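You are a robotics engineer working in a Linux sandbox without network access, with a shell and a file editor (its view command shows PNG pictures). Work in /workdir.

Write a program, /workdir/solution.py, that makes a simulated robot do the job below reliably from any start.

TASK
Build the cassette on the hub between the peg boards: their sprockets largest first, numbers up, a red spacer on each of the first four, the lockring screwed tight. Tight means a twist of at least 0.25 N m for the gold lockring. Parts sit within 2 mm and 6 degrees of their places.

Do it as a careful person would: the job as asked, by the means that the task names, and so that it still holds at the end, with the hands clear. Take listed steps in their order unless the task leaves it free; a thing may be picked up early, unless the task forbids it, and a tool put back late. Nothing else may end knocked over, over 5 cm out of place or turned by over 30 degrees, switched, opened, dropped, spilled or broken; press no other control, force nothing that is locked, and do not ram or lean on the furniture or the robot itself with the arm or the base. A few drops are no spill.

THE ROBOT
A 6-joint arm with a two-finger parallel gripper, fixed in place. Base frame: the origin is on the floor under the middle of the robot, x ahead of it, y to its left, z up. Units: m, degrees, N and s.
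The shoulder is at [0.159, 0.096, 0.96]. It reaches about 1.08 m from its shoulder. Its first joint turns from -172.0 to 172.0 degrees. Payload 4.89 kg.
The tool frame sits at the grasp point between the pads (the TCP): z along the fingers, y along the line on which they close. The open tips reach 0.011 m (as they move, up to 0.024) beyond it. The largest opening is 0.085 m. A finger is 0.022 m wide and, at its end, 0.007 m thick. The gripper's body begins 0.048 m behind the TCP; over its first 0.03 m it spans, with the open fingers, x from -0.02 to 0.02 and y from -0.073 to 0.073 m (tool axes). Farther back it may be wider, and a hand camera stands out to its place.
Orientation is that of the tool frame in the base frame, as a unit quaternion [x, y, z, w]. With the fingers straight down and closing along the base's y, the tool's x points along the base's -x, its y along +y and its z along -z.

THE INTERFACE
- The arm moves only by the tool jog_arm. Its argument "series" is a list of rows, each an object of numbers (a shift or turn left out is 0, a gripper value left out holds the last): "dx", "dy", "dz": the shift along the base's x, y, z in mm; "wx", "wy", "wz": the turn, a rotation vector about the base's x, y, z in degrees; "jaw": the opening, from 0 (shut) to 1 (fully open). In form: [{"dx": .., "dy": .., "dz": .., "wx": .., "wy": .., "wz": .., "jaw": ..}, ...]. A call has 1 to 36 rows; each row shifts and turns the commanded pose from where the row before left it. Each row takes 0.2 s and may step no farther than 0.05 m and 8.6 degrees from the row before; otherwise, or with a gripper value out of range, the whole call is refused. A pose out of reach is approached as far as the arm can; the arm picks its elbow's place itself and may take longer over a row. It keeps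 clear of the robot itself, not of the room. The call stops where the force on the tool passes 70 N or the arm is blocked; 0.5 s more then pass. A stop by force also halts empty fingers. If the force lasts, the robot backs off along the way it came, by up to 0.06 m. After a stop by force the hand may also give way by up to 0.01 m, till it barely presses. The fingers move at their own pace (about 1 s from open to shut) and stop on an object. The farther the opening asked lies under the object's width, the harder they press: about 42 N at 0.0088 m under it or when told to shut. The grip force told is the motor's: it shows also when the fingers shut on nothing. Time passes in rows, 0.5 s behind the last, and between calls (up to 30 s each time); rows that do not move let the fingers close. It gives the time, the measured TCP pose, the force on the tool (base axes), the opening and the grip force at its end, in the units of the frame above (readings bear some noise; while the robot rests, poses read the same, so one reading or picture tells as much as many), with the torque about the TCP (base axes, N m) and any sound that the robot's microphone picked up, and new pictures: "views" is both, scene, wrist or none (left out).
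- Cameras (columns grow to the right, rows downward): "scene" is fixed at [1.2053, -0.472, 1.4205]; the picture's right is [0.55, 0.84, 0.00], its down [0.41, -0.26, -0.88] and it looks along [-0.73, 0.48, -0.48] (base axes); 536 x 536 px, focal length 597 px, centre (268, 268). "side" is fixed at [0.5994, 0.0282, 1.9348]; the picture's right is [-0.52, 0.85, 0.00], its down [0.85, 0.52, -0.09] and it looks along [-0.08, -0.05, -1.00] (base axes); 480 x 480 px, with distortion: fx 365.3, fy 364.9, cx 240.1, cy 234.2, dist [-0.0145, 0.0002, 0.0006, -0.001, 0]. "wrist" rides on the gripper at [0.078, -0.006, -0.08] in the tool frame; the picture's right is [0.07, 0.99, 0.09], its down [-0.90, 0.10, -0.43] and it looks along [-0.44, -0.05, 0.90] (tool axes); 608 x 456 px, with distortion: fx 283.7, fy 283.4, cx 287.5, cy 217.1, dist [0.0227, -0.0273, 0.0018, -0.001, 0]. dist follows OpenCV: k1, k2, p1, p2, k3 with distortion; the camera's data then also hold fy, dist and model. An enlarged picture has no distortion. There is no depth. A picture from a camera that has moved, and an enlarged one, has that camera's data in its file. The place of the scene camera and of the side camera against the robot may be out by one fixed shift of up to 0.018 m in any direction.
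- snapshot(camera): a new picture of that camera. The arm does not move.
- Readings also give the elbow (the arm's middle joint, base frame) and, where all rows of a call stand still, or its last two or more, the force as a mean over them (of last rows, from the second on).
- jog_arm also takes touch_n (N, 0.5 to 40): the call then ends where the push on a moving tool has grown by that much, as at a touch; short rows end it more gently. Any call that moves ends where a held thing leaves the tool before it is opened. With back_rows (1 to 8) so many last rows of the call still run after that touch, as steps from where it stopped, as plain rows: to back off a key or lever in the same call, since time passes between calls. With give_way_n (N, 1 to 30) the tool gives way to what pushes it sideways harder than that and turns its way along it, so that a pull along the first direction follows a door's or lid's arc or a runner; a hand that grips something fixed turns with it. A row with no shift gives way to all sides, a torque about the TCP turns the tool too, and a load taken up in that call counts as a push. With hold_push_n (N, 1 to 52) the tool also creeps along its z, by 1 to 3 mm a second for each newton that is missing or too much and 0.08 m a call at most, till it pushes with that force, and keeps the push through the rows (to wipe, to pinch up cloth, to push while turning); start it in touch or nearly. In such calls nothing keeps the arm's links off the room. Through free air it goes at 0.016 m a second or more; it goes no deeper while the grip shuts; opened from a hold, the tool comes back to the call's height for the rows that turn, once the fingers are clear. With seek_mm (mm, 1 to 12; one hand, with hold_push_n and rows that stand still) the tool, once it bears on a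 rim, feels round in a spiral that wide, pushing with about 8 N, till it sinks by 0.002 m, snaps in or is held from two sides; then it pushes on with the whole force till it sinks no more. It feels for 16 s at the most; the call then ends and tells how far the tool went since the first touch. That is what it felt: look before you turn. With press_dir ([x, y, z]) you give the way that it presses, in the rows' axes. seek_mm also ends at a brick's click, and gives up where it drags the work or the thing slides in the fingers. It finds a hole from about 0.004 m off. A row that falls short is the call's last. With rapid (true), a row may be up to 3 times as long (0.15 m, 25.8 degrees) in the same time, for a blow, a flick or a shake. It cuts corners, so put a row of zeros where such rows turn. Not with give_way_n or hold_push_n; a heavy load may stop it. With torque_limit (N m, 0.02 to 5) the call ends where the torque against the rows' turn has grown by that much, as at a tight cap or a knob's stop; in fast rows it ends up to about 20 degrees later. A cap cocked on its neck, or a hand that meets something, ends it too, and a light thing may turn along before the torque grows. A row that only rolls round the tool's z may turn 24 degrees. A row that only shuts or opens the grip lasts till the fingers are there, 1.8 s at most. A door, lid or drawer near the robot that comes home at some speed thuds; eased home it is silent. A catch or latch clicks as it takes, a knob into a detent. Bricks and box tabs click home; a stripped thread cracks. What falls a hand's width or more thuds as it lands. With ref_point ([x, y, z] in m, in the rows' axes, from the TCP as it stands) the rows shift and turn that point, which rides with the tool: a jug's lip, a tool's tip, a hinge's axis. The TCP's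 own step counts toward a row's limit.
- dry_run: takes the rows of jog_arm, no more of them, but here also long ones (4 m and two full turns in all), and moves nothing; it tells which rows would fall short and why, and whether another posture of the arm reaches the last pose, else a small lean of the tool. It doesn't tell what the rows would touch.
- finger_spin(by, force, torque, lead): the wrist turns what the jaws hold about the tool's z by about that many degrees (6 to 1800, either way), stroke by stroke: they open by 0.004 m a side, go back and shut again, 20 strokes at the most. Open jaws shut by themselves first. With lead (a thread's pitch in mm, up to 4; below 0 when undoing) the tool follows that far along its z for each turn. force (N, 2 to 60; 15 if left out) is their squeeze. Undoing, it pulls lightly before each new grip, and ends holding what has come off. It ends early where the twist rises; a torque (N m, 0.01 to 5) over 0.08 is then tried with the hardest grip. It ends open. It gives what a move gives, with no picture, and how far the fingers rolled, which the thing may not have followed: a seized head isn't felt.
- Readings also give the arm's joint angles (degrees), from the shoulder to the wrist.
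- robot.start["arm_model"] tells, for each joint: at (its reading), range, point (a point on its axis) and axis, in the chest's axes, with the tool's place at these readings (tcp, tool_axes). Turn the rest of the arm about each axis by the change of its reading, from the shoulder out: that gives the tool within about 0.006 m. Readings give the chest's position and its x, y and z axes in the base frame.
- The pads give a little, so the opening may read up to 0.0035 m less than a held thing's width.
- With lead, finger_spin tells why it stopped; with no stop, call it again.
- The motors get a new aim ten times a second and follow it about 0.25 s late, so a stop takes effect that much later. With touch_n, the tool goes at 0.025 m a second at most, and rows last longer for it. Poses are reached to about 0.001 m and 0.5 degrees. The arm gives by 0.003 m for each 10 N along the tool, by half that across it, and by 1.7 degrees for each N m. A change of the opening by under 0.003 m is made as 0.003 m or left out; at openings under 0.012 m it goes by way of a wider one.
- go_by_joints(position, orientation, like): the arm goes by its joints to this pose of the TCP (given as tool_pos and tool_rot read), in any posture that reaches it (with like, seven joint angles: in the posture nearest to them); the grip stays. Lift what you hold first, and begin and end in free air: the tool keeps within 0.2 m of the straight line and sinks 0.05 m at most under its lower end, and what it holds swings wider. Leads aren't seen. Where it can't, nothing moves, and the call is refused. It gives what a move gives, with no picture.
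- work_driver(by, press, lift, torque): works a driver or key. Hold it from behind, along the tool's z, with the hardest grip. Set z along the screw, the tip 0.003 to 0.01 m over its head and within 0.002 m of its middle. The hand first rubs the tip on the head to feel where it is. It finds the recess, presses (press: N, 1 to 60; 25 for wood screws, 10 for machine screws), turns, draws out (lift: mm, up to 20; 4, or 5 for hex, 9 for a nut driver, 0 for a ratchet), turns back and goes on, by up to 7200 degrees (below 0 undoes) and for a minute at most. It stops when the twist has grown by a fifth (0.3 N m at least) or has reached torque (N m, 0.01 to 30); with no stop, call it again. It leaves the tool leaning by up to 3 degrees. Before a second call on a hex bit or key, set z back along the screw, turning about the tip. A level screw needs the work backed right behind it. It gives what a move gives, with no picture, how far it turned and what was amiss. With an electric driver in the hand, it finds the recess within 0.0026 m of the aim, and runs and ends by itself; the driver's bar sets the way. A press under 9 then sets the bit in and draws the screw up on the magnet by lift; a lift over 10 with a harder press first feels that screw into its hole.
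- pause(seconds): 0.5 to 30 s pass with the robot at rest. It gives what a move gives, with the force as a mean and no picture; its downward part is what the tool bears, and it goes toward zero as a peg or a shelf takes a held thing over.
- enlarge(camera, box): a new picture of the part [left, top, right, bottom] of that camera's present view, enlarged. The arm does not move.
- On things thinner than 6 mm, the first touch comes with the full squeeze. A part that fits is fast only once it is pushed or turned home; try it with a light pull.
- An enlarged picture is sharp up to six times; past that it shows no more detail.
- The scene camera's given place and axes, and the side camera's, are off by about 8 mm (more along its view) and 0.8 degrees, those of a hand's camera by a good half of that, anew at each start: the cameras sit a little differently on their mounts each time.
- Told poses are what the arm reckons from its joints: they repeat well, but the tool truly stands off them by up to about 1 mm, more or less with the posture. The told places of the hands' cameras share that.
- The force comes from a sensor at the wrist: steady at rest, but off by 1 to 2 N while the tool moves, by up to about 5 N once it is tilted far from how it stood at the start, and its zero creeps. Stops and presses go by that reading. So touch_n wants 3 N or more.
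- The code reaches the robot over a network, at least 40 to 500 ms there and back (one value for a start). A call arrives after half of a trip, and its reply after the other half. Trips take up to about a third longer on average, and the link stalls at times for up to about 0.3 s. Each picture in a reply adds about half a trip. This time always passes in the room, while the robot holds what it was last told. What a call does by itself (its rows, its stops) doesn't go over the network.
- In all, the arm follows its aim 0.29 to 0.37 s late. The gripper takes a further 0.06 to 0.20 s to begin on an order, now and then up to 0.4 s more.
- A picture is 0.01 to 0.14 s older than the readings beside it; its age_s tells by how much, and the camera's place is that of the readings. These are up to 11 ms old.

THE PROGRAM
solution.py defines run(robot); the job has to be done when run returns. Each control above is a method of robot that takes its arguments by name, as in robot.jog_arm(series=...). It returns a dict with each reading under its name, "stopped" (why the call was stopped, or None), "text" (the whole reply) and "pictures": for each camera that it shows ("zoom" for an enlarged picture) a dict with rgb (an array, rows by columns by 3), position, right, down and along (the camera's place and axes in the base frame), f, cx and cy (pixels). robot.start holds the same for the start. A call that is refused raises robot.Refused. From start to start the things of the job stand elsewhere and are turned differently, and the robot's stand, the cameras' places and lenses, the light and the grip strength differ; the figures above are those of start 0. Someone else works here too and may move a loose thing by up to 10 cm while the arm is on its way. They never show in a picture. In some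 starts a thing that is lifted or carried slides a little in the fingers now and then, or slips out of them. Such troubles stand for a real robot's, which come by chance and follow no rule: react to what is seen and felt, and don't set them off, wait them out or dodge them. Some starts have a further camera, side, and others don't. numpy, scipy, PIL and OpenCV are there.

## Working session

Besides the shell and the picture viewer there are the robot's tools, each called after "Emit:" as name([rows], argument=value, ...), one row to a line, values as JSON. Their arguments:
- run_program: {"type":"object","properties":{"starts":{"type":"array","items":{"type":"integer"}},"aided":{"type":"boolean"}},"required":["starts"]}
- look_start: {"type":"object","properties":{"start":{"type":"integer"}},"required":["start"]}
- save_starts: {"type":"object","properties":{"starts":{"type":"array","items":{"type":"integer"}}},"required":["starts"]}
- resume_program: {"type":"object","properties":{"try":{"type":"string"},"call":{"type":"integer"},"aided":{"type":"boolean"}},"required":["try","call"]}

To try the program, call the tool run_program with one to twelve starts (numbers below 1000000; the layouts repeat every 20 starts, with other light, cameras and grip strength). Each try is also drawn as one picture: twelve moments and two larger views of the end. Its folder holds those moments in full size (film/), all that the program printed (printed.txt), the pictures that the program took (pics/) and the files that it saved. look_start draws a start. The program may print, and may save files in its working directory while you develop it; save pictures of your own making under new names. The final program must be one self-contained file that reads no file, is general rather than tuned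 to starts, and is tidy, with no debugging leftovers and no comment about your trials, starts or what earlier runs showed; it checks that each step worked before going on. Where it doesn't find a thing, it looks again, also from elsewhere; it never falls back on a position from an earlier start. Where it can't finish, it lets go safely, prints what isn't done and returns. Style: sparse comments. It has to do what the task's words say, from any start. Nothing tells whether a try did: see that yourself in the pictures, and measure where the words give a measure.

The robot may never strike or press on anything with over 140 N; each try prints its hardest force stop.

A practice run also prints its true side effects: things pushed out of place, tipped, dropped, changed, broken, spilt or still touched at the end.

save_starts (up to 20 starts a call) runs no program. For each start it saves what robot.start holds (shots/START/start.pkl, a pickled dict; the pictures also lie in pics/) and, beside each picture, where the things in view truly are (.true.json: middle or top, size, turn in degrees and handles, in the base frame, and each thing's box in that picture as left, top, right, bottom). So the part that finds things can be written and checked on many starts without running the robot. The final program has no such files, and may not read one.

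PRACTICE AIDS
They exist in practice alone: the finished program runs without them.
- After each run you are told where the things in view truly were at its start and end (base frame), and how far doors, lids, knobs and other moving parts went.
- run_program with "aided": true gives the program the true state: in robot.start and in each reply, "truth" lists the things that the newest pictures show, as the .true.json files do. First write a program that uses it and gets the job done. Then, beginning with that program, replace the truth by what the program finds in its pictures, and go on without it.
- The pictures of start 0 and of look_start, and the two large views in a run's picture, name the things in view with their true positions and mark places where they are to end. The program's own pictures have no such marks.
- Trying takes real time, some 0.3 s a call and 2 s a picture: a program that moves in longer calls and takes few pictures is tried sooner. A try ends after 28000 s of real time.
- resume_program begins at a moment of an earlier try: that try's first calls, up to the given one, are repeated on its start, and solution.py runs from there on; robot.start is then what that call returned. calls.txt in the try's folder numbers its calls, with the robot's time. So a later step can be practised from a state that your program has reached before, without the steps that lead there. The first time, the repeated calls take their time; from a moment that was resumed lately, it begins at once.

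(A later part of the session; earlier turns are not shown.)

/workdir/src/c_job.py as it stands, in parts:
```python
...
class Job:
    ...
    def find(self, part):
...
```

Emit:
run_program(starts=[4,5,6,8,10,12,13,14,15,17,18,19])

```text
start 4: the program ran to its end; ended at 630 s after 266 calls; force stops 0; side effects: none; picture: runs/009_start4/film.png
truly, at the start (base frame, m): twenty-one tooth sprocket middle [0.552, -0.542, 0.936], turned 96.0 degrees; red cassette spacer middle [0.517, 0.039, 0.909], turned -100.0 degrees; nineteen tooth sprocket middle [0.619, 0.124, 0.936], turned 69.0 degrees; red cassette spacer middle [0.519, -0.041, 0.909], turned -93.0 degrees; seventeen tooth sprocket middle [0.584, -0.419, 0.909], turned 100.0 degrees; red cassette spacer middle [0.494, -0.366, 0.909], turned 72.0 degrees; fifteen tooth sprocket middle [0.628, -0.004, 0.909], turned -108.0 degrees; red cassette spacer middle [0.446, -0.517, 0.909], turned -105.0 degrees; thirteen tooth sprocket middle [0.518, 0.125, 0.909], turned -80.0 degrees; eleven tooth sprocket middle [0.472, -0.436, 0.91], turned 72.0 degrees; gold lockring middle [0.498, -0.257, 0.895], turned 177.0 degrees; peg board middle [0.57, 0.047, 0.913], turned -89.0 degrees
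truly, at the end (base frame, m): twenty-one tooth sprocket middle [0.577, -0.219, 0.965], turned 106.0 degrees; red cassette spacer middle [0.577, -0.219, 0.978], turned -103.0 degrees; nineteen tooth sprocket middle [0.577, -0.219, 0.97], turned 65.0 degrees; red cassette spacer middle [0.577, -0.219, 0.983], turned -94.0 degrees; seventeen tooth sprocket middle [0.577, -0.219, 0.975], turned 106.0 degrees; red cassette spacer middle [0.577, -0.219, 0.967], turned 76.0 degrees; fifteen tooth sprocket middle [0.577, -0.219, 0.98], turned -95.0 degrees; red cassette spacer middle [0.577, -0.219, 0.972], turned -106.0 degrees; thirteen tooth sprocket middle [0.577, -0.219, 0.986], turned -94.0 degrees; eleven tooth sprocket middle [0.577, -0.219, 0.989], turned 66.0 degrees; gold lockring middle [0.577, -0.219, 0.994], turned 141.0 degrees; greasy cog middle [0.751, -0.173, 0.892], turned -164.0 degrees; peg board middle [0.521, -0.457, 0.913], turned -105.0 degrees; peg board middle [0.57, 0.047, 0.913], turned -89.0 degrees; greasy chain middle [0.765, -0.348, 0.894], turned 168.0 degrees; greasy cog middle [0.759, -0.073, 0.892], turned -4.0 degrees
truly, parts that move: rim gauge arm turns from 0 (shut) to 60 (open) degrees: 60 at the start, 60 to 60 on the way, 60 at the end; ultrasonic bath start key slides from 0 (shut) to 3 (open) mm: -0 at the start, -0 to -0 on the way, -0 at the end; wax pot switch turns from -24 (shut) to 24 (open) degrees: -24 at the start, -24 to -24 on the way, -24 at the end; spares top drawer slides from 0 (shut) to 420 (open) mm: 0 at the start, 0 to 0 on the way, 0 at the end
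The cassette is built and its lockring is tight.

start 5: the program ran to its end; ended at 623 s after 256 calls; force stops 0; side effects: none; picture: runs/009_start5/film.png
truly, at the start (base frame, m): twenty-one tooth sprocket middle [0.797, -0.444, 0.937], turned -89.0 degrees; red cassette spacer middle [0.627, 0.004, 0.912], turned 90.0 degrees; nineteen tooth sprocket middle [0.718, 0.161, 0.937], turned -112.0 degrees; red cassette spacer middle [0.694, -0.424, 0.912], turned -81.0 degrees; seventeen tooth sprocket middle [0.73, 0.037, 0.911], turned -98.0 degrees; red cassette spacer middle [0.714, -0.269, 0.912], turned -113.0 degrees; fifteen tooth sprocket middle [0.818, -0.314, 0.911], turned 108.0 degrees; red cassette spacer middle [0.708, -0.344, 0.912], turned -87.0 degrees; thirteen tooth sprocket middle [0.618, 0.154, 0.911], turned -89.0 degrees; eleven tooth sprocket middle [0.625, 0.079, 0.913], turned -93.0 degrees; gold lockring middle [0.659, -0.111, 0.898], turned 110.0 degrees
truly, at the end (base frame, m): twenty-one tooth sprocket middle [0.735, -0.118, 0.966], turned -81.0 degrees; red cassette spacer middle [0.735, -0.117, 0.984], turned 90.0 degrees; nineteen tooth sprocket middle [0.735, -0.117, 0.971], turned -121.0 degrees; red cassette spacer middle [0.735, -0.118, 0.973], turned -78.0 degrees; seventeen tooth sprocket middle [0.735, -0.118, 0.976], turned -121.0 degrees; red cassette spacer middle [0.735, -0.118, 0.968], turned -111.0 degrees; fifteen tooth sprocket middle [0.735, -0.118, 0.981], turned 119.0 degrees; red cassette spacer middle [0.735, -0.118, 0.978], turned -86.0 degrees; thirteen tooth sprocket middle [0.735, -0.118, 0.986], turned -81.0 degrees; eleven tooth sprocket middle [0.735, -0.118,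 0.99], turned -121.0 degrees; gold lockring middle [0.735, -0.118, 0.994], turned 66.0 degrees; peg board middle [0.674, 0.086, 0.915], turned -85.0 degrees; greasy cog middle [0.893, -0.031, 0.895], turned -151.0 degrees; greasy chain middle [0.914, -0.16, 0.897], turned -171.0 degrees; peg board middle [0.756, -0.36, 0.915], turned -98.0 degrees; greasy cog middle [0.877, 0.067, 0.895], turned -171.0 degrees
truly, parts that move: rim gauge arm turns from 0 (shut) to 60 (open) degrees: 60 at the start, 60 to 60 on the way, 60 at the end; hub bearing slides from 0 (shut) to 8 (open) mm: 0 at the start, 0 to 0 on the way, 0 at the end; spares top drawer slides from 0 (shut) to 420 (open) mm: 0 at the start, 0 to 0 on the way, 0 at the end
The cassette is built and its lockring is tight.

start 6: the program ran to its end; ended at 758 s after 295 calls; force stops 0; side effects: none; picture: runs/009_start6/film.png
truly, at the start (base frame, m): twenty-one tooth sprocket middle [0.71, 0.15, 0.936], turned -90.0 degrees; red cassette spacer middle [0.594, 0.082, 0.91], turned 114.0 degrees; nineteen tooth sprocket middle [0.74, -0.374, 0.936], turned 58.0 degrees; red cassette spacer middle [0.58, 0.001, 0.91], turned 81.0 degrees; seventeen tooth sprocket middle [0.696, 0.019, 0.909], turned 100.0 degrees; red cassette spacer middle [0.633, -0.217, 0.91], turned 66.0 degrees; fifteen tooth sprocket middle [0.735, -0.247, 0.909], turned -70.0 degrees; red cassette spacer middle [0.628, -0.297, 0.91], turned -53.0 degrees; thirteen tooth sprocket middle [0.6, 0.16, 0.909], turned 79.0 degrees; eleven tooth sprocket middle [0.632, -0.382, 0.911], turned -104.0 degrees; gold lockring middle [0.589, -0.127, 0.895], turned -142.0 degrees; peg board middle [0.685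, -0.3, 0.914], turned -90.0 degrees
truly, at the end (base frame, m): twenty-one tooth sprocket middle [0.689, -0.11, 0.966], turned -89.0 degrees; red cassette spacer middle [0.689, -0.11, 0.974], turned 112.0 degrees; nineteen tooth sprocket middle [0.689, -0.11, 0.971], turned 31.0 degrees; red cassette spacer middle [0.689, -0.11, 0.979], turned 79.0 degrees; seventeen tooth sprocket middle [0.689, -0.11, 0.976], turned 110.0 degrees; red cassette spacer middle [0.689, -0.11, 0.968], turned 68.0 degrees; fifteen tooth sprocket middle [0.689, -0.11, 0.982], turned -89.0 degrees; red cassette spacer middle [0.689, -0.11, 0.984], turned -50.0 degrees; thirteen tooth sprocket middle [0.689, -0.11, 0.987], turned 71.0 degrees; eleven tooth sprocket middle [0.689, -0.11, 0.99], turned -89.0 degrees; gold lockring middle [0.689, -0.11, 0.995], turned -153.0 degrees; peg board middle [0.647, 0.077, 0.914], turned -96.0 degrees; peg board middle [0.685, -0.3, 0.914], turned -90.0 degrees; greasy chain middle [0.861, -0.176, 0.894], turned -179.0 degrees; greasy cog middle [0.858, -0.046, 0.892], turned -159.0 degrees; greasy cog middle [0.855, 0.054, 0.893], turned -179.0 degrees
truly, parts that move: rim gauge arm turns from 0 (shut) to 60 (open) degrees: 60 at the start, 60 to 60 on the way, 60 at the end; spares top drawer slides from 0 (shut) to 420 (open) mm: 0 at the start, 0 to 0 on the way, 0 at the end; hub bearing slides from 0 (shut) to 8 (open) mm: 0 at the start, 0 to 0 on the way, 0 at the end; spares fourth drawer slides from 0 (shut) to 420 (open) mm: 50.6 at the start, 50.6 to 50.6 on the way, 50.6 at the end
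The cassette is built and its lockring is tight.

start 8: the program ran to its end; ended at 732 s after 261 calls; force stops 0; side effects: none; picture: runs/009_start8/film.png
truly, at the start (base frame, m): twenty-one tooth sprocket middle [0.593, 0.223, 0.937], turned -110.0 degrees; red cassette spacer middle [0.484, 0.142, 0.911], turned -95.0 degrees; nineteen tooth sprocket middle [0.666, -0.322, 0.937], turned -103.0 degrees; red cassette spacer middle [0.485, 0.062, 0.911], turned 115.0 degrees; seventeen tooth sprocket middle [0.594, 0.093, 0.91], turned -80.0 degrees; red cassette spacer middle [0.532, -0.182, 0.911], turned -75.0 degrees; fifteen tooth sprocket middle [0.636, -0.192, 0.91], turned 116.0 degrees; red cassette spacer middle [0.55, -0.261, 0.911], turned 75.0 degrees; thirteen tooth sprocket middle [0.485, 0.217, 0.91], turned 57.0 degrees; eleven tooth sprocket middle [0.564, -0.338, 0.912], turned 125.0 degrees; gold lockring middle [0.484, -0.041, 0.896], turned 140.0 degrees; peg board middle [0.598, -0.253, 0.914], turned -78.0 degrees
truly, at the end (base frame, m): twenty-one tooth sprocket middle [0.613, -0.067, 0.966], turned -121.0 degrees; red cassette spacer middle [0.613, -0.067, 0.979], turned -96.0 degrees; nineteen tooth sprocket middle [0.613, -0.067, 0.971], turned -122.0 degrees; red cassette spacer middle [0.613, -0.067, 0.984], turned 114.0 degrees; seventeen tooth sprocket middle [0.613, -0.067, 0.976], turned -81.0 degrees; red cassette spacer middle [0.613, -0.067, 0.968], turned -75.0 degrees; fifteen tooth sprocket middle [0.613, -0.067, 0.981], turned 118.0 degrees; red cassette spacer middle [0.613, -0.067, 0.974], turned 75.0 degrees; thirteen tooth sprocket middle [0.613, -0.067, 0.987], turned 39.0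 degrees; eleven tooth sprocket middle [0.613, -0.067, 0.99], turned 119.0 degrees; gold lockring middle [0.613, -0.067, 0.995], turned -92.0 degrees; peg board middle [0.598, -0.253, 0.914], turned -78.0 degrees; peg board middle [0.539, 0.143, 0.914], turned -89.0 degrees; greasy cog middle [0.772, 0.018, 0.893], turned -151.0 degrees; greasy chain middle [0.792, -0.11, 0.895], turned -171.0 degrees; greasy cog middle [0.757, 0.117, 0.894], turned -171.0 degrees
truly, parts that move: rim gauge arm turns from 0 (shut) to 60 (open) degrees: 60 at the start, 60 to 60 on the way, 60 at the end; spares top drawer slides from 0 (shut) to 420 (open) mm: 0 at the start, 0 to 0 on the way, 0 at the end
The cassette is built and its lockring is tight.

start 10: the program ran to its end; ended at 695 s after 273 calls; force stops 0; side effects: none; picture: runs/009_start10/film.png
truly, at the start (base frame, m): twenty-one tooth sprocket middle [0.58, 0.044, 0.927], turned 114.0 degrees; red cassette spacer middle [0.472, -0.037, 0.9], turned 104.0 degrees; nineteen tooth sprocket middle [0.585, -0.535, 0.927], turned 55.0 degrees; red cassette spacer middle [0.482, -0.521, 0.9], turned -119.0 degrees; seventeen tooth sprocket middle [0.58, -0.088, 0.9], turned 106.0 degrees; red cassette spacer middle [0.513, -0.359, 0.9], turned -90.0 degrees; fifteen tooth sprocket middle [0.607, -0.409, 0.9], turned 96.0 degrees; red cassette spacer middle [0.499, -0.435, 0.9], turned 89.0 degrees; thirteen tooth sprocket middle [0.468, 0.043, 0.9], turned -94.0 degrees; eleven tooth sprocket middle [0.47, -0.115, 0.901], turned 105.0 degrees; gold lockring middle [0.483, -0.26, 0.886], turned 174.0 degrees; peg board middle [0.548, -0.45, 0.904], turned -100.0 degrees; greasy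 chain middle [0.748, -0.307, 0.885], turned -177.0 degrees
truly, at the end (base frame, m): twenty-one tooth sprocket middle [0.575, -0.245, 0.956], turned 113.0 degrees; red cassette spacer middle [0.575, -0.245, 0.975], turned 135.0 degrees; nineteen tooth sprocket middle [0.575, -0.245, 0.961], turned 33.0 degrees; red cassette spacer middle [0.575, -0.245, 0.969], turned -119.0 degrees; seventeen tooth sprocket middle [0.575, -0.245, 0.967], turned 113.0 degrees; red cassette spacer middle [0.575, -0.245, 0.959], turned -89.0 degrees; fifteen tooth sprocket middle [0.575, -0.245, 0.972], turned 113.0 degrees; red cassette spacer middle [0.575, -0.245, 0.964], turned 89.0 degrees; thirteen tooth sprocket middle [0.575, -0.245, 0.977], turned -88.0 degrees; eleven tooth sprocket middle [0.575, -0.245, 0.981], turned 113.0 degrees; gold lockring middle [0.575, -0.245, 0.985], turned -109.0 degrees; peg board middle [0.548, -0.45, 0.904], turned -100.0 degrees; peg board middle [0.524, -0.036, 0.904], turned -90.0 degrees; greasy cog middle [0.742, -0.177, 0.883], turned -157.0 degrees; greasy chain middle [0.748, -0.307, 0.885], turned -177.0 degrees; greasy cog middle [0.737, -0.077, 0.883], turned -177.0 degrees
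truly, parts that move: rim gauge arm turns from 0 (shut) to 60 (open) degrees: 60 at the start, 60 to 60 on the way, 60 at the end; rim gauge feeler slides from 0 (shut) to 6 (open) mm: -0 at the start, -0 to -0 on the way, -0 at the end; hub bearing slides from 0 (shut) to 7 (open) mm: 0 at the start, 0 to 0 on the way, 0 at the end; spares fourth drawer slides from 0 (shut) to 420 (open) mm: 82.2 at the start, 82.2 to 82.2 on the way, 82.2 at the end
The cassette is built and its lockring is tight.

start 12: the program ran to its end; ended at 1840 s after 341 calls; force stops 0; side effects: none; picture: runs/009_start12/film.png
truly, at the start (base frame, m): twenty-one tooth sprocket middle [0.578, 0.156, 0.925], turned 91.0 degrees; red cassette spacer middle [0.493, -0.02, 0.898], turned -86.0 degrees; nineteen tooth sprocket middle [0.599, 0.027, 0.898], turned 135.0 degrees; red cassette spacer middle [0.537, -0.483, 0.898], turned -73.0 degrees; seventeen tooth sprocket middle [0.636, -0.341, 0.898], turned 95.0 degrees; red cassette spacer middle [0.523, -0.325, 0.898], turned -79.0 degrees; fifteen tooth sprocket middle [0.641, -0.477, 0.925], turned 77.0 degrees; red cassette spacer middle [0.529, -0.403, 0.898], turned -69.0 degrees; thirteen tooth sprocket middle [0.469, 0.14, 0.898], turned -45.0 degrees; eleven tooth sprocket middle [0.486, 0.057, 0.899], turned -46.0 degrees; gold lockring middle [0.531, -0.09, 0.884], turned 158.0 degrees; peg board middle [0.535, 0.069, 0.902], turned -81.0 degrees; rim gauge arm middle [0.764, 0.156, 1.014], turned to 60.0 degrees (shut 0.0, open 60.0)
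truly, at the end (base frame, m): twenty-one tooth sprocket middle [0.586, -0.176, 0.954], turned 116.0 degrees; red cassette spacer middle [0.586, -0.176, 0.972], turned -86.0 degrees; nineteen tooth sprocket middle [0.586, -0.176, 0.959], turned 117.0 degrees; red cassette spacer middle [0.586, -0.176, 0.962], turned -77.0 degrees; seventeen tooth sprocket middle [0.586, -0.176, 0.964], turned 117.0 degrees; red cassette spacer middle [0.586, -0.176, 0.956], turned -75.0 degrees; fifteen tooth sprocket middle [0.586, -0.176, 0.97], turned 76.0 degrees; red cassette spacer middle [0.586, -0.176, 0.967], turned -67.0 degrees; thirteen tooth sprocket middle [0.586, -0.177, 0.975], turned -43.0 degrees; eleven tooth sprocket middle [0.586, -0.177, 0.978], turned -43.0 degrees; gold lockring middle [0.586, -0.176, 0.983], turned -12.0 degrees; greasy cog middle [0.747, -0.096, 0.882], turned 27.0 degrees; peg board middle [0.584, -0.401, 0.902], turned -86.0 degrees; greasy chain middle [0.763, -0.225, 0.883], turned -173.0 degrees; peg board middle [0.535, 0.069, 0.902], turned -81.0 degrees; greasy cog middle [0.735, 0.003, 0.881], turned -173.0 degrees
truly, parts that move: rim gauge arm turns from 0 (shut) to 60 (open) degrees: 60 at the start, 60 to 60 on the way, 60 at the end; bare wheel turns from 0 (shut) to 360 (open) degrees: -0 at the start, -0 to -0 on the way, -0 at the end; hub bearing slides from 0 (shut) to 7 (open) mm: 0 at the start, 0 to 0 on the way, 0 at the end
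The cassette is built and its lockring is tight.

start 13: the program ran to its end; ended at 3061 s after 371 calls; force stops 0; side effects: none; picture: runs/009_start13/film.png
truly, at the start (base frame, m): twenty-one tooth sprocket middle [0.605, 0.172, 0.934], turned 117.0 degrees; red cassette spacer middle [0.508, 0.085, 0.908], turned 98.0 degrees; nineteen tooth sprocket middle [0.56, -0.425, 0.934], turned 58.0 degrees; red cassette spacer middle [0.516, 0.005, 0.908], turned 78.0 degrees; seventeen tooth sprocket middle [0.618, 0.048, 0.907], turned 76.0 degrees; red cassette spacer middle [0.461, -0.387, 0.908], turned -122.0 degrees; fifteen tooth sprocket middle [0.611, -0.307, 0.907], turned -124.0 degrees; red cassette spacer middle [0.492, -0.309, 0.908], turned -119.0 degrees; thirteen tooth sprocket middle [0.499, 0.159, 0.907], turned 74.0 degrees; eleven tooth sprocket middle [0.516, -0.245, 0.909], turned 94.0 degrees; gold lockring middle [0.481, -0.127, 0.894], turned -40.0 degrees; peg board middle [0.559, 0.091, 0.912], turned -83.0 degrees; rim gauge arm middle [0.806, 0.149, 1.024], turned to 60.0 degrees (shut 0.0, open 60.0); greasy cog middle [0.753, 0.002, 0.891], turned 178.0 degrees; greasy cog middle [0.749, -0.098, 0.891], turned -162.0 degrees; bare wheel middle [0.941, 0.236, 1.225], turned to -0.0 degrees (shut 0.0, open 360.0)
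truly, at the end (base frame, m): twenty-one tooth sprocket middle [0.577, -0.151, 0.963], turned 108.0 degrees; red cassette spacer middle [0.577, -0.152, 0.976], turned 106.0 degrees; nineteen tooth sprocket middle [0.577, -0.152, 0.968], turned 27.0 degrees; red cassette spacer middle [0.577, -0.152, 0.981], turned 75.0 degrees; seventeen tooth sprocket middle [0.577, -0.152, 0.973], turned 68.0 degrees; red cassette spacer middle [0.577, -0.151, 0.97], turned -123.0 degrees; fifteen tooth sprocket middle [0.577, -0.152, 0.978], turned -133.0 degrees; red cassette spacer middle [0.577, -0.152, 0.965], turned -117.0 degrees; thirteen tooth sprocket middle [0.577, -0.151, 0.983], turned 68.0 degrees; eleven tooth sprocket middle [0.577, -0.151, 0.987], turned 108.0 degrees; gold lockring middle [0.577, -0.152, 0.992], turned 176.0 degrees; peg board middle [0.538, -0.337, 0.912], turned -112.0 degrees; greasy cog middle [0.749, -0.098, 0.891], turned -162.0 degrees; greasy chain middle [0.745, -0.228, 0.893], turned 178.0 degrees; peg board middle [0.559, 0.09, 0.912], turned -84.0 degrees; greasy cog middle [0.753, 0.002, 0.891], turned 178.0 degrees
truly, parts that move: rim gauge arm turns from 0 (shut) to 60 (open) degrees: 60 at the start, 60 to 60 on the way, 60 at the end; bare wheel turns from 0 (shut) to 360 (open) degrees: -0 at the start, -0 to -0 on the way, -0 at the end
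Not done: the lockring could not be put in its place. Still to fit: lockring

start 14: the program ran to its end; ended at 618 s after 271 calls; force stops 0; side effects: none; picture: runs/009_start14/film.png
truly, at the start (base frame, m): twenty-one tooth sprocket middle [0.635, -0.492, 0.938], turned -91.0 degrees; red cassette spacer middle [0.478, 0.077, 0.911], turned 62.0 degrees; nineteen tooth sprocket middle [0.586, 0.155, 0.938], turned -86.0 degrees; red cassette spacer middle [0.467, 0.001, 0.911], turned 114.0 degrees; seventeen tooth sprocket middle [0.617, -0.357, 0.91], turned 93.0 degrees; red cassette spacer middle [0.503, -0.346, 0.911], turned 114.0 degrees; fifteen tooth sprocket middle [0.576, 0.021, 0.91], turned 89.0 degrees; red cassette spacer middle [0.533, -0.51, 0.911], turned 104.0 degrees; thirteen tooth sprocket middle [0.477, 0.16, 0.91], turned 102.0 degrees; eleven tooth sprocket middle [0.517, -0.422, 0.912], turned -49.0 degrees; gold lockring middle [0.539, -0.088, 0.896], turned -152.0 degrees; peg board middle [0.528, 0.078, 0.915], turned -95.0 degrees; rim gauge arm middle [0.754, 0.148, 1.026], turned to 60.0 degrees (shut 0.0, open 60.0); greasy cog middle [0.718, -0.004, 0.893], turned -176.0 degrees
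truly, at the end (base frame, m): twenty-one tooth sprocket middle [0.56, -0.176, 0.968], turned -86.0 degrees; red cassette spacer middle [0.56, -0.176, 0.981], turned 63.0 degrees; nineteen tooth sprocket middle [0.56, -0.176, 0.973], turned -86.0 degrees; red cassette spacer middle [0.56, -0.176, 0.986], turned 104.0 degrees; seventeen tooth sprocket middle [0.56, -0.176, 0.978], turned 114.0 degrees; red cassette spacer middle [0.56, -0.176, 0.97], turned 112.0 degrees; fifteen tooth sprocket middle [0.56, -0.176, 0.984], turned 73.0 degrees; red cassette spacer middle [0.56, -0.176, 0.976], turned 106.0 degrees; thirteen tooth sprocket middle [0.56, -0.176, 0.989], turned 115.0 degrees; eleven tooth sprocket middle [0.56, -0.176, 0.993], turned -46.0 degrees; gold lockring middle [0.56, -0.176, 0.997], turned -113.0 degrees; greasy cog middle [0.725, -0.103, 0.893], turned -156.0 degrees; greasy chain middle [0.735, -0.233, 0.895], turned -176.0 degrees; peg board middle [0.528, 0.078, 0.915], turned -95.0 degrees; peg board middle [0.571, -0.421, 0.915], turned -80.0 degrees; greasy cog middle [0.718, -0.004, 0.893], turned -176.0 degrees
truly, parts that move: rim gauge arm turns from 0 (shut) to 60 (open) degrees: 60 at the start, 60 to 60 on the way, 60 at the end; hub bearing slides from 0 (shut) to 8 (open) mm: 0 at the start, 0 to 0 on the way, 0 at the end; spares top drawer slides from 0 (shut) to 420 (open) mm: 0 at the start, 0 to 0 on the way, 0 at the end; spares fourth drawer slides from 0 (shut) to 420 (open) mm: 0 at the start, 0 to 0 on the way, 0 at the end
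The cassette is built and its lockring is tight.

start 15: the program ran to its end; ended at 771 s after 284 calls; force stops 0; side effects: none; picture: runs/009_start15/film.png
truly, at the start (base frame, m): twenty-one tooth sprocket middle [0.66, -0.063, 0.929], turned -68.0 degrees; red cassette spacer middle [0.55, -0.15, 0.902], turned -96.0 degrees; nineteen tooth sprocket middle [0.569, -0.656, 0.929], turned -122.0 degrees; red cassette spacer middle [0.555, -0.228, 0.902], turned 99.0 degrees; seventeen tooth sprocket middle [0.624, -0.529, 0.902], turned -109.0 degrees; red cassette spacer middle [0.469, -0.614, 0.902], turned 60.0 degrees; fifteen tooth sprocket middle [0.662, -0.19, 0.902], turned 109.0 degrees; red cassette spacer middle [0.529, -0.463, 0.902], turned -134.0 degrees; thirteen tooth sprocket middle [0.552, -0.064, 0.902], turned -81.0 degrees; eleven tooth sprocket middle [0.5, -0.532, 0.903], turned -114.0 degrees; gold lockring middle [0.473, -0.379, 0.888], turned -162.0 degrees; peg board middle [0.608, -0.142, 0.906], turned -87.0 degrees
truly, at the end (base frame, m): twenty-one tooth sprocket middle [0.598, -0.327, 0.959], turned -56.0 degrees; red cassette spacer middle [0.598, -0.327, 0.972], turned -97.0 degrees; nineteen tooth sprocket middle [0.598, -0.327, 0.964], turned -136.0 degrees; red cassette spacer middle [0.598, -0.327, 0.977], turned 113.0 degrees; seventeen tooth sprocket middle [0.598, -0.327, 0.969], turned -96.0 degrees; red cassette spacer middle [0.598, -0.327, 0.967], turned 60.0 degrees; fifteen tooth sprocket middle [0.598, -0.327, 0.975], turned 104.0 degrees; red cassette spacer middle [0.597, -0.327, 0.961], turned -136.0 degrees; thirteen tooth sprocket middle [0.598, -0.327, 0.98], turned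 -56.0 degrees; eleven tooth sprocket middle [0.597, -0.327, 0.983], turned -96.0 degrees; gold lockring middle [0.598, -0.327, 0.988], turned 87.0 degrees; peg board middle [0.608, -0.142, 0.906], turned -87.0 degrees; peg board middle [0.551, -0.56, 0.906], turned -112.0 degrees; greasy cog middle [0.773, -0.284, 0.885], turned -166.0 degrees; greasy chain middle [0.803, -0.422, 0.887], turned -159.0 degrees; greasy cog middle [0.782, -0.184, 0.886], turned 174.0 degrees
truly, parts that move: rim gauge arm turns from 0 (shut) to 60 (open) degrees: 60 at the start, 60 to 60 on the way, 60 at the end; ultrasonic bath start key slides from 0 (shut) to 3 (open) mm: -0 at the start, -0 to -0 on the way, -0 at the end; spares top drawer slides from 0 (shut) to 420 (open) mm: 0 at the start, 0 to 0 on the way, 0 at the end; hub bearing slides from 0 (shut) to 7 (open) mm: 0 at the start, 0 to 0 on the way, 0 at the end
The cassette is built and its lockring is tight.

start 17: the program ran to its end; ended at 606 s after 262 calls; force stops 0; side effects: none; picture: runs/009_start17/film.png
truly, at the start (base frame, m): twenty-one tooth sprocket middle [0.657, -0.318, 0.94], turned 131.0 degrees; red cassette spacer middle [0.452, 0.147, 0.913], turned 100.0 degrees; nineteen tooth sprocket middle [0.57, 0.116, 0.912], turned -132.0 degrees; red cassette spacer middle [0.466, 0.072, 0.913], turned 80.0 degrees; seventeen tooth sprocket middle [0.548, 0.254, 0.94], turned -109.0 degrees; red cassette spacer middle [0.566, -0.14, 0.913], turned 104.0 degrees; fifteen tooth sprocket middle [0.67, -0.182, 0.912], turned 102.0 degrees; red cassette spacer middle [0.555, -0.219, 0.913], turned 99.0 degrees; thirteen tooth sprocket middle [0.442, 0.231, 0.912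], turned -59.0 degrees; eleven tooth sprocket middle [0.548, -0.303, 0.914], turned 69.0 degrees; gold lockring middle [0.51, -0.078, 0.898], turned -172.0 degrees; peg board middle [0.509, 0.164, 0.916], turned -81.0 degrees; rim gauge arm middle [0.742, 0.311, 1.028], turned to 60.0 degrees (shut 0.0, open 60.0)
truly, at the end (base frame, m): twenty-one tooth sprocket middle [0.595, -0.037, 0.969], turned 123.0 degrees; red cassette spacer middle [0.595, -0.037, 0.983], turned 104.0 degrees; nineteen tooth sprocket middle [0.595, -0.037, 0.975], turned -118.0 degrees; red cassette spacer middle [0.595, -0.037, 0.988], turned 77.0 degrees; seventeen tooth sprocket middle [0.595, -0.037, 0.98], turned -117.0 degrees; red cassette spacer middle [0.595, -0.037, 0.972], turned 105.0 degrees; fifteen tooth sprocket middle [0.595, -0.037, 0.985], turned 122.0 degrees; red cassette spacer middle [0.595, -0.037, 0.977], turned 103.0 degrees; thirteen tooth sprocket middle [0.595, -0.037, 0.991], turned -37.0 degrees; eleven tooth sprocket middle [0.595, -0.037, 0.994], turned 82.0 degrees; gold lockring middle [0.595, -0.037, 0.999], turned 82.0 degrees; peg board middle [0.509, 0.164, 0.916], turned -81.0 degrees; peg board middle [0.609, -0.233, 0.916], turned -97.0 degrees; greasy cog middle [0.749, 0.058, 0.895], turned -148.0 degrees; greasy cog middle [0.727, 0.155, 0.895], turned 12.0 degrees; greasy chain middle [0.819, -0.057, 0.897], turned -162.0 degrees
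truly, parts that move: rim gauge arm turns from 0 (shut) to 60 (open) degrees: 60 at the start, 60 to 60 on the way, 60 at the end; rim gauge feeler slides from 0 (shut) to 6 (open) mm: -0 at the start, -0 to -0 on the way, -0 at the end; spares top drawer slides from 0 (shut) to 420 (open) mm: 0 at the start, 0 to 0 on the way, 0 at the end
The cassette is built and its lockring is tight.

start 18: the program ran to its end; ended at 740 s after 265 calls; force stops 0; side effects: none; picture: runs/009_start18/film.png
truly, at the start (base frame, m): twenty-one tooth sprocket middle [0.597, 0.136, 0.931], turned -65.0 degrees; red cassette spacer middle [0.526, 0.032, 0.906], turned 105.0 degrees; nineteen tooth sprocket middle [0.667, -0.455, 0.931], turned -94.0 degrees; red cassette spacer middle [0.562, -0.468, 0.906], turned 108.0 degrees; seventeen tooth sprocket middle [0.637, 0.018, 0.905], turned 95.0 degrees; red cassette spacer middle [0.55, -0.042, 0.906], turned 99.0 degrees; fifteen tooth sprocket middle [0.658, -0.329, 0.905], turned 123.0 degrees; red cassette spacer middle [0.56, -0.383, 0.906], turned -53.0 degrees; thirteen tooth sprocket middle [0.498, 0.103, 0.905], turned 123.0 degrees; eleven tooth sprocket middle [0.553, -0.309, 0.907], turned -76.0 degrees; gold lockring middle [0.531, -0.211, 0.892], turned 40.0 degrees; peg board middle [0.61, -0.387, 0.909], turned -85.0 degrees
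truly, at the end (base frame, m): twenty-one tooth sprocket middle [0.623, -0.201, 0.96], turned -83.0 degrees; red cassette spacer middle [0.622, -0.201, 0.972], turned 105.0 degrees; nineteen tooth sprocket middle [0.622, -0.201, 0.965], turned -123.0 degrees; red cassette spacer middle [0.623, -0.201, 0.967], turned 102.0 degrees; seventeen tooth sprocket middle [0.623, -0.201, 0.97], turned 117.0 degrees; red cassette spacer middle [0.622, -0.201, 0.977], turned 102.0 degrees; fifteen tooth sprocket middle [0.622, -0.201, 0.975], turned 117.0 degrees; red cassette spacer middle [0.623, -0.201, 0.962], turned -45.0 degrees; thirteen tooth sprocket middle [0.622, -0.201, 0.98], turned 117.0 degrees; eleven tooth sprocket middle [0.623, -0.201, 0.983], turned -83.0 degrees; gold lockring middle [0.623, -0.201, 0.988], turned 37.0 degrees; greasy cog middle [0.73, -0.133, 0.89], turned -136.0 degrees; peg board middle [0.61, -0.387, 0.909], turned -85.0 degrees; peg board middle [0.574, 0.05, 0.909], turned -70.0 degrees; greasy chain middle [0.843, -0.274, 0.892], turned 148.0 degrees; bare chain middle [0.82, -0.419, 0.892], turned -103.0 degrees
truly, parts that move: rim gauge arm turns from 0 (shut) to 60 (open) degrees: 60 at the start, 60 to 60 on the way, 60 at the end; spares top drawer slides from 0 (shut) to 420 (open) mm: 71 at the start, 71 to 71 on the way, 71 at the end; spares fourth drawer slides from 0 (shut) to 420 (open) mm: 33.8 at the start, 33.8 to 33.8 on the way, 33.8 at the end
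The cassette is built and its lockring is tight.

start 19: the program ran to its end; ended at 694 s after 263 calls; force stops 0; side effects: none; picture: runs/009_start19/film.png
truly, at the start (base frame, m): twenty-one tooth sprocket middle [0.714, -0.091, 0.928], turned -136.0 degrees; red cassette spacer middle [0.593, -0.144, 0.902], turned -106.0 degrees; nineteen tooth sprocket middle [0.551, -0.674, 0.928], turned 116.0 degrees; red cassette spacer middle [0.447, -0.671, 0.902], turned -88.0 degrees; seventeen tooth sprocket middle [0.683, -0.217, 0.901], turned 112.0 degrees; red cassette spacer middle [0.454, -0.515, 0.902], turned -92.0 degrees; fifteen tooth sprocket middle [0.556, -0.543, 0.901], turned 105.0 degrees; red cassette spacer middle [0.446, -0.589, 0.902], turned -102.0 degrees; thirteen tooth sprocket middle [0.613, -0.066, 0.901], turned 91.0 degrees; eleven tooth sprocket middle [0.576, -0.212, 0.903], turned 50.0 degrees; gold lockring middle [0.488, -0.42, 0.888], turned 133.0 degrees
truly, at the end (base frame, m): twenty-one tooth sprocket middle [0.589, -0.373, 0.956], turned -145.0 degrees; red cassette spacer middle [0.589, -0.373, 0.974], turned -105.0 degrees; nineteen tooth sprocket middle [0.589, -0.373, 0.961], turned 95.0 degrees; red cassette spacer middle [0.589, -0.373, 0.959], turned -87.0 degrees; seventeen tooth sprocket middle [0.589, -0.373, 0.966], turned 95.0 degrees; red cassette spacer middle [0.589, -0.373, 0.964], turned -93.0 degrees; fifteen tooth sprocket middle [0.589, -0.373, 0.971], turned 94.0 degrees; red cassette spacer middle [0.589, -0.373, 0.969], turned -106.0 degrees; thirteen tooth sprocket middle [0.589, -0.373, 0.976], turned 95.0 degrees; eleven tooth sprocket middle [0.589, -0.373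, 0.98], turned 55.0 degrees; gold lockring middle [0.589, -0.373, 0.984], turned -63.0 degrees; greasy chain middle [0.699, -0.477, 0.887], turned 106.0 degrees; peg board middle [0.5, -0.595, 0.906], turned -92.0 degrees; peg board middle [0.645, -0.153, 0.906], turned -106.0 degrees; greasy cog middle [0.805, -0.375, 0.886], turned -177.0 degrees; greasy cog middle [0.793, -0.26, 0.885], turned 166.0 degrees
truly, parts that move: rim gauge arm turns from 0 (shut) to 60 (open) degrees: 60 at the start, 60 to 60 on the way, 60 at the end; spares top drawer slides from 0 (shut) to 420 (open) mm: 53.1 at the start, 53.1 to 53.1 on the way, 53.1 at the end; spares fourth drawer slides from 0 (shut) to 420 (open) mm: 70.3 at the start, 70.3 to 70.3 on the way, 70.3 at the end
The cassette is built and its lockring is tight.
```

```bash
cd /workdir && python3 lg.py 009
```

```text
009_start4 s 0.9962 done 11 t 627.0 seat z -0.1..0.6 hand>= 0.67 OK
     #2 v37 slid [ 0.2 -0.1  1.9] [ 3. -0. -0.]
     #4 v47 slid [-0.5 -0.1 -0.4] [ 5. -0. -0.]
009_start5 s 0.9684 done 11 t 619.3 seat z -0.3..0.7 hand>= 0.67 OK
009_start6 s 1.0038 done 11 t 754.3 seat z -0.2..0.4 hand>= 0.64 OK
     inventory 10
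     #7 v59 SEARCH spacer
009_start8 s 0.9959 done 11 t 727.4 seat z -0.2..0.6 hand>= 0.67 OK
     #10 v80 unseated [ 0.18 -0.06  4.07] 0.33 1.07
009_start10 s 1.0062 done 11 t 691.5 seat z -0.3..0.4 hand>= 0.65 OK
     #7 v63 unseated [-0.12  0.22  3.81] 9.49 7.27
009_start12 s 1.0028 done 11 t 1836.5 seat z -0.3..0.6 hand>= 0.61 OK
     #1 v33 slid [-1.2  0.4 -1.7] [ 1.  0. -0.]
     #10 v83 TROUBLE the lockring has moved [-53.89  85.91 -57.29] 48.40
009_start13 s 0.9861 done 10 t 2763.9 seat z -0.4..0.7 hand>= 0.66 Not done: the lockring could not be put in its place. Still to fit: lo
     #0 v27 slid [ 0.3 -0.2  2.4] [ 0. -1.  0.]
     #9 v73 slid [-0.1  0.  -0.4] [0. 4. 0.]
     #9 v75 slid [-0.1 -0.  -0.6] [0. 5. 0.]
009_start14 s 1.0208 done 11 t 614.4 seat z -0.5..0.2 hand>= 0.65 OK
009_start15 s 1.0121 done 11 t 766.9 seat z -0.3..0.3 hand>= 0.64 OK
     #10 v84 TROUBLE the lockring has moved [-124.29  -52.16  -58.35] 48.80
     #10 v86 TROUBLE the lockring has moved [-123.68  -52.03  -57.93] 48.80
009_start17 s 1.0178 done 11 t 602.9 seat z -0.2..0.5 hand>= 0.65 OK
009_start18 s 0.9650 done 11 t 736.7 seat z -0.4..0.6 hand>= 0.65 OK
     #7 v65 slid [-0.2  0.   0.2] [1. 3. 0.]
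     #10 v81 unseated [-0.02 -0.19  4.07] 0.34 2.67
009_start19 s 0.9695 done 11 t 690.4 seat z -0.5..0.1 hand>= 0.63 OK
```

```bash
cd /workdir && ls -l --time-style=full-iso runs/009_start{4,5,13,19}/log.txt solution.py | cut -c30-; sed -n '/DONE 11T/,$p' runs/009_start13/log.txt | cut -c1-230 | head -50; echo; sed -n '/DONE 11T/,$p' runs/009_start12/log.txt | cut -c1-230 | grep -v '#view' | tail -22
```

```text
4 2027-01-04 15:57:16.271909257 +0000 runs/009_start13/log.txt
8 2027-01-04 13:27:31.844163938 +0000 runs/009_start19/log.txt
8 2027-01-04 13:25:07.471316485 +0000 runs/009_start4/log.txt
6 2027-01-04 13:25:20.565328550 +0000 runs/009_start5/log.txt
8 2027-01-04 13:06:18.954759185 +0000 solution.py
DONE 11T sprocket
   #view 79 t=512.3
lockring seen 0.71 [ 481.43 -127.5   902.61] off [-0.32  0.17  0.3 ] tilt 0.13 yaw -0.00 True
 grasp 0.00 depth 8.40 heading 0.00 tilt 0.13 ground 0.01
   #view 80 t=517.3
lockring seen 0.79 [ 481.5  -127.51  902.16] off [ 0.07 -0.01 -0.45] tilt 0.05 yaw 0.00 True
 at [ 0.41 -0.09  0.53] [-0.2 -0.2  0.4] room 8.54
 shut 37.70 expect 38.26 [-0.15 -0.31  0.49] 20.40
   #view 81 t=528.1
 hand 0.75 [ 0.04 -0.26 -1.11] [0.15 0.23 0.02] w 37.70 vs hub [-0.39 -0.04 34.76] 0.20 F [ 0.16 -0.39 -0.13]
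   #view 82 t=534.7
 hand 0.88 [ 0.06 -0.02  0.51] [-0.03  0.19  0.  ] w 37.20 vs hub [-0.01 -0.14 13.98] 0.29 F [-0.69 -1.84  1.54]
   NOTE 536.60 stopped in row 5: the force on the tool changed by as much as was asked; the commanded pose now lies on the row's line, as far along as the tool got
 down -6.25 [-0.12 -0.12  3.39] [ 0.2 -0.8  1.1]
   #view 83 t=540.4
lockring seen 0.85 [ 577.2  -151.88 1003.23] off [ 0.07 -0.07  3.59] tilt 0.27 yaw -0.12 True
 seat [ 0.07 -0.07  3.59] 0.27 11.88
 at [-0.47  0.12  0.1 ] [0.  0.2 0.2] room 8.04
   NOTE 551.10 stopped in row 4: the force on the tool changed by as much as was asked; the commanded pose now lies on the row's line, as far along as the tool got
 spin fingers rolled: 1080.0 | strokes: 7 [ 577.3 -151.9 1016.6] 148.40
 spin fingers rolled: 900.0 | strokes: 7 [ 577.3 -151.7 1016.1] 147.80
 spin fingers rolled: 720.0 | strokes: 5 [ 577.9 -151.7 1015.6] 146.10
 spin fingers rolled: 910.0 | strokes: 6 [ 577.  -151.8 1013.9] 154.30
   #view 84 t=838.9
lockring seen 0.84 [ 577.34 -151.67  999.96] off [ 0.14  0.21 -3.27] tilt 0.20 yaw -0.17 True
 seat [0.21 0.14 0.32] 0.20 11.83
 at [-0.27 -0.18 -0.16] [ 0.2 -0.3  0.6] room 9.34
   NOTE 851.00 stopped in row 4: the force on the tool changed by as much as was asked; the commanded pose now lies on the row's line, as far along as the tool got
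 spin fingers rolled: 900.0 | strokes: 6 [ 577.  -151.7 1015.3] 147.30
 spin fingers rolled: 720.0 | strokes: 5 [ 577.5 -151.7 1015. ] 145.20
 spin fingers rolled: 730.0 | strokes: 5 [ 577.9 -151.9 1014.3] 153.70
 spin fingers rolled: 645.0 | strokes: 6 [ 577.1 -151.5 1014.1] 19.40
   #view 85 t=1110.2
lockring seen 0.83 [ 577.34 -151.75 1000.  ] off [-0.   -0.08  0.04] tilt 0.22 yaw -0.17 True
 seat [0.21 0.07 0.36] 0.22 11.83
 at [ 0.13  0.02 -0.02] [ 0.2 -0.2 -0.2] room 9.34
   NOTE 1121.00 stopped in row 3: the force on the tool changed by as much as was asked; the commanded pose now lies on the row's line, as far along as the tool got
 spin fingers rolled: 900.0 | strokes: 6 [ 576.8 -152.  1015.4] 147.30
 spin fingers rolled: 720.0 | strokes: 5 [ 577.  -151.7 1015.1] 145.50
 spin fingers rolled: 910.0 | strokes: 6 [ 576.8 -152.  1014.3] 154.40
 spin fingers rolled: 720.0 | strokes: 5 [ 576.9 -151.7 1013.5] 154.00
   #view 86 t=1389.3
lockring seen 0.82 [ 577.14 -151.97 1000.09] off [-0.2  -0.22  0.08] tilt 0.19 yaw -0.17 True
 seat [ 0.01 -0.15  0.45] 0.19 11.83
 at [ 0.23  0.42 -0.14] [-0.1 -0.5  0. ] room 9.04
   NOTE 1399.90 stopped in row 4: the force on the tool changed by as much as was asked; the commanded pose now lies on the row's line, as far along as the tool got
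 spin fingers rolled: 900.0 | strokes: 6 [ 578.3 -151.  1015.2] 147.10
 spin fingers rolled: 720.0 | strokes: 5 [ 575.4 -151.9 1014.8] 146.30
 spin fingers rolled: 720.0 | strokes: 5 [ 576.5 -151.9 1013.8] 144.70
 spin fingers rolled: 730.0 | strokes: 5 [ 577.4 -151.7 1012.3] 154.20

 spin fingers rolled: 900.0 | strokes: 6 [ 586.5 -176.  1007.5] 144.70
 spin fingers rolled: 570.0 | strokes: 5 [ 585.8 -176.3 1006. ] 115.60
 spin fingers rolled: 760.0 | strokes: 5 [ 585.7 -176.4 1004.5] 153.20
 spin fingers rolled: 900.0 | strokes: 6 [ 585.3 -176.5 1004.2] 150.50
lockring seen 0.82 [ 586.12 -176.3   992.49] off [-0.05 -0.09  0.02] tilt 0.17 yaw 14.90 True
 seat [-0.   -0.05  0.61] 0.17 17.90
 at [-0.68 -0.15  0.2 ] [ 0.4  0.1 -0.5] room 9.49
   NOTE 1453.80 stopped in row 4: the force on the tool changed by as much as was asked; the commanded pose now lies on the row's line, as far along as the tool got
 spin fingers rolled: 900.0 | strokes: 6 [ 586.  -176.2 1007.4] 144.20
 spin fingers rolled: 730.0 | strokes: 5 [ 585.6 -176.  1006.5] 153.10
 spin fingers rolled: 720.0 | strokes: 6 [ 586.2 -176.2 1006. ] 152.20
 spin fingers rolled: 720.0 | strokes: 5 [ 585.7 -176.3 1005.5] 150.30
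lockring seen 0.82 [ 586.37 -176.08  992.12] off [ 0.24  0.22 -0.36] tilt 0.12 yaw 14.89 True
 seat [0.24 0.17 0.24] 0.12 17.89
 at [ 0.12 -0.55  0.44] [-0.6  0.1 -0.2] room 9.49
   NOTE 1724.20 stopped in row 4: the force on the tool changed by as much as was asked; the commanded pose now lies on the row's line, as far along as the tool got
 spin fingers rolled: 900.0 | strokes: 6 [ 585.4 -176.3 1006.7] 144.90
   NOTE 1831.60 stopped: the twist at the wrist rose to the torque asked for
 spin fingers rolled: 334.0 | strokes: 4 | stopped: the twist at the wrist rose to the torque asked for [ 585.8 -176.8 1006.2] 58.20
lockring seen 0.82 [ 586.14 -176.33  992.32] off [-0.23 -0.25  0.19] tilt 0.11 yaw 14.89 True
 seat [ 0.02 -0.08  0.44] 0.11 17.89
DONE lockring
```

```bash
cd /workdir && for d in runs/009* runs/008*; do echo "$d $(date -r $d/log.txt +%H:%M) F=$(grep ' shut' $d/log.txt | tail -1 | awk '{print $NF}') $(grep ' spin' $d/log.txt | head -4 | sed -E 's/ spin fingers rolled: ([0-9.]+) \| strokes: ([0-9]+)( \| stopped: (.{0,60}))? \[.*/\1\/\2 \4/' | sed 's/the twist at the wrist rose to the torque asked for/STOP/' | tr '\n' ';')"; done; sed -n '/DONE 11T/,$p' runs/009_start12/log.txt | cut -c1-200 | grep -v '#view' | head -8; sed -n '/DONE 11T/,$p' runs/009_start15/log.txt | cut -c1-200 | grep -v '#view' | head -8; grep -n finger_spin runs/009_start13/calls.txt | head -5 | cut -c1-200; sed -n 250,262p runs/009_start13/calls.txt | cut -c1-150
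```

```text
runs/009_start10 13:24 F=31.50 1025.0/8 STOP;
runs/009_start12 14:35 F=23.60 1080.0/7 ;720.0/6 ;720.0/5 ;731.0/7 ;
runs/009_start13 15:57 F=20.40 1080.0/7 ;900.0/7 ;720.0/5 ;910.0/6 ;
runs/009_start14 13:24 F=35.90 1080.0/7 ;9.0/2 STOP;
runs/009_start15 13:30 F=28.80 1090.0/7 ;551.0/7 ;8.0/2 STOP;
runs/009_start17 13:22 F=34.50 1070.0/7 ;105.0/3 STOP;
runs/009_start18 13:29 F=26.30 1080.0/7 ;579.0/8 STOP;
runs/009_start19 13:27 F=36.60 1100.0/7 ;181.0/4 STOP;
runs/009_start4 13:25 F=41.40 1090.0/7 ;39.0/2 STOP;
runs/009_start5 13:25 F=31.60 1070.0/7 ;67.0/2 STOP;
runs/009_start6 13:29 F=27.30 1070.0/7 ;480.0/5 STOP;
runs/009_start8 13:24 F=26.10 1070.0/7 ;324.0/4 STOP;
runs/008_start1 12:58 F=31.10 1090.0/7 ;39.0/2 STOP;
runs/008_start3 12:51 F=31.00 1100.0/7 ;175.0/3 STOP;
runs/008_start5 12:37 F=31.90 
runs/008_start7 12:50 F=32.80 1070.0/7 ;281.0/4 STOP;
DONE 11T sprocket
lockring seen 0.77 [531.6  -90.13 893.01] off [-0.83 -0.71  1.2 ] tilt 0.06 yaw -0.01 True
 grasp 1.88 depth 8.58 heading -15.00 tilt 0.06 ground -0.16
lockring seen 0.84 [531.64 -90.38 893.39] off [ 0.04 -0.25  0.37] tilt 0.01 yaw -0.04 False
TROUBLE the lockring has moved [-53.89  85.91 -57.29] 48.40
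lockring seen 0.77 [531.71 -90.15 892.99] off [ 0.11 -0.02 -0.02] tilt 0.09 yaw -0.01 True
 grasp 1.87 depth 8.58 heading -15.00 tilt 0.09 ground -0.20
lockring seen 0.83 [531.69 -90.2  893.53] off [-0.03 -0.05  0.54] tilt 0.02 yaw -0.01 True
DONE 11T sprocket
lockring seen 0.79 [ 473.33 -378.98  896.98] off [-0.26 -0.67  0.16] tilt 0.11 yaw -0.00 True
 grasp 0.00 depth 8.68 heading -0.00 tilt 0.11 ground -0.26
lockring seen 0.78 [ 473.35 -378.99  897.33] off [ 0.03 -0.01  0.34] tilt 0.16 yaw -0.01 False
TROUBLE the lockring has moved [-124.29  -52.16  -58.35] 48.80
lockring seen 0.79 [ 473.48 -378.83  897.28] off [0.16 0.16 0.3 ] tilt 0.09 yaw 0.00 True
 grasp 0.00 depth 8.68 heading -0.00 tilt 0.09 ground 0.05
lockring seen 0.79 [ 473.32 -379.1   897.16] off [-0.17 -0.28 -0.12] tilt 0.15 yaw -0.00 False
268:268 620.3 s finger_spin
269:269 697.3 s finger_spin
270:270 758.0 s finger_spin
271:271 831.4 s finger_spin
281:281 916.5 s finger_spin
250 523.1 s jog_arm
251 524.8 s jog_arm
252 528.1 s jog_arm
253 528.3 s enlarge
254 530.5 s jog_arm
255 531.9 s jog_arm
256 534.7 s jog_arm
257 534.9 s enlarge
258 536.6 s jog_arm
259 538.0 s jog_arm
260 540.4 s jog_arm
261 540.6 s enlarge
262 542.0 s jog_arm
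```

```bash
cd /workdir && cat > solution.py <<'EOF'
def run(robot):
    def ring():
        r = robot.snapshot(camera="wrist")
        return [(t['centre'][2], t['yaw']) for t in r.get('truth', []) if 'lockring' in t['name']]
    print(robot.start['torque'], robot.start['contact_force'], ring())
    for _ in range(3):
        r = robot.finger_spin(by=1800, force=30, torque=0.15, lead=1.0)
        print(r['text'][r['text'].find('fingers rolled'):].replace('\n', ' | '), r['joint angles'][-1], r['torque'], r['time_s'], ring())
        if r['stopped']: break
    j = r['joint angles'][-1]
    r = robot.jog_arm(series=[{'wz': (j + 40) / 12}] * 12 + [{'dx': 0}] * 2)
    print('back', r['joint angles'][-1], r['torque'], r['contact_force'], ring())
    r = robot.jog_arm(series=[{'jaw': 0}] + [{'dx': 0}] * 2)
    print('shut', r['joint angles'][-1], r['torque'], r['contact_force'], r['grasp_force'], ring())
    for k in range(16):
        r = robot.jog_arm(series=[{'wz': -3}] * (1 if k < 4 else 3))
        print(k, r['joint angles'][-1], r['torque'][2], r['contact_force'][2], ring(), end=' ')
        r = robot.pause(seconds=0.5)
        print(r['torque'][2])
    for k in range(8):
        r = robot.jog_arm(series=[{'wz': 2}])
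        print(k, r['joint angles'][-1], r['torque'][2], r['contact_force'][2], ring())
    r = robot.jog_arm(series=[{'jaw': 0.6}] + [{'dx': 0}] * 2)
    print('open', r['torque'])
EOF
```

```text
(no output)
```

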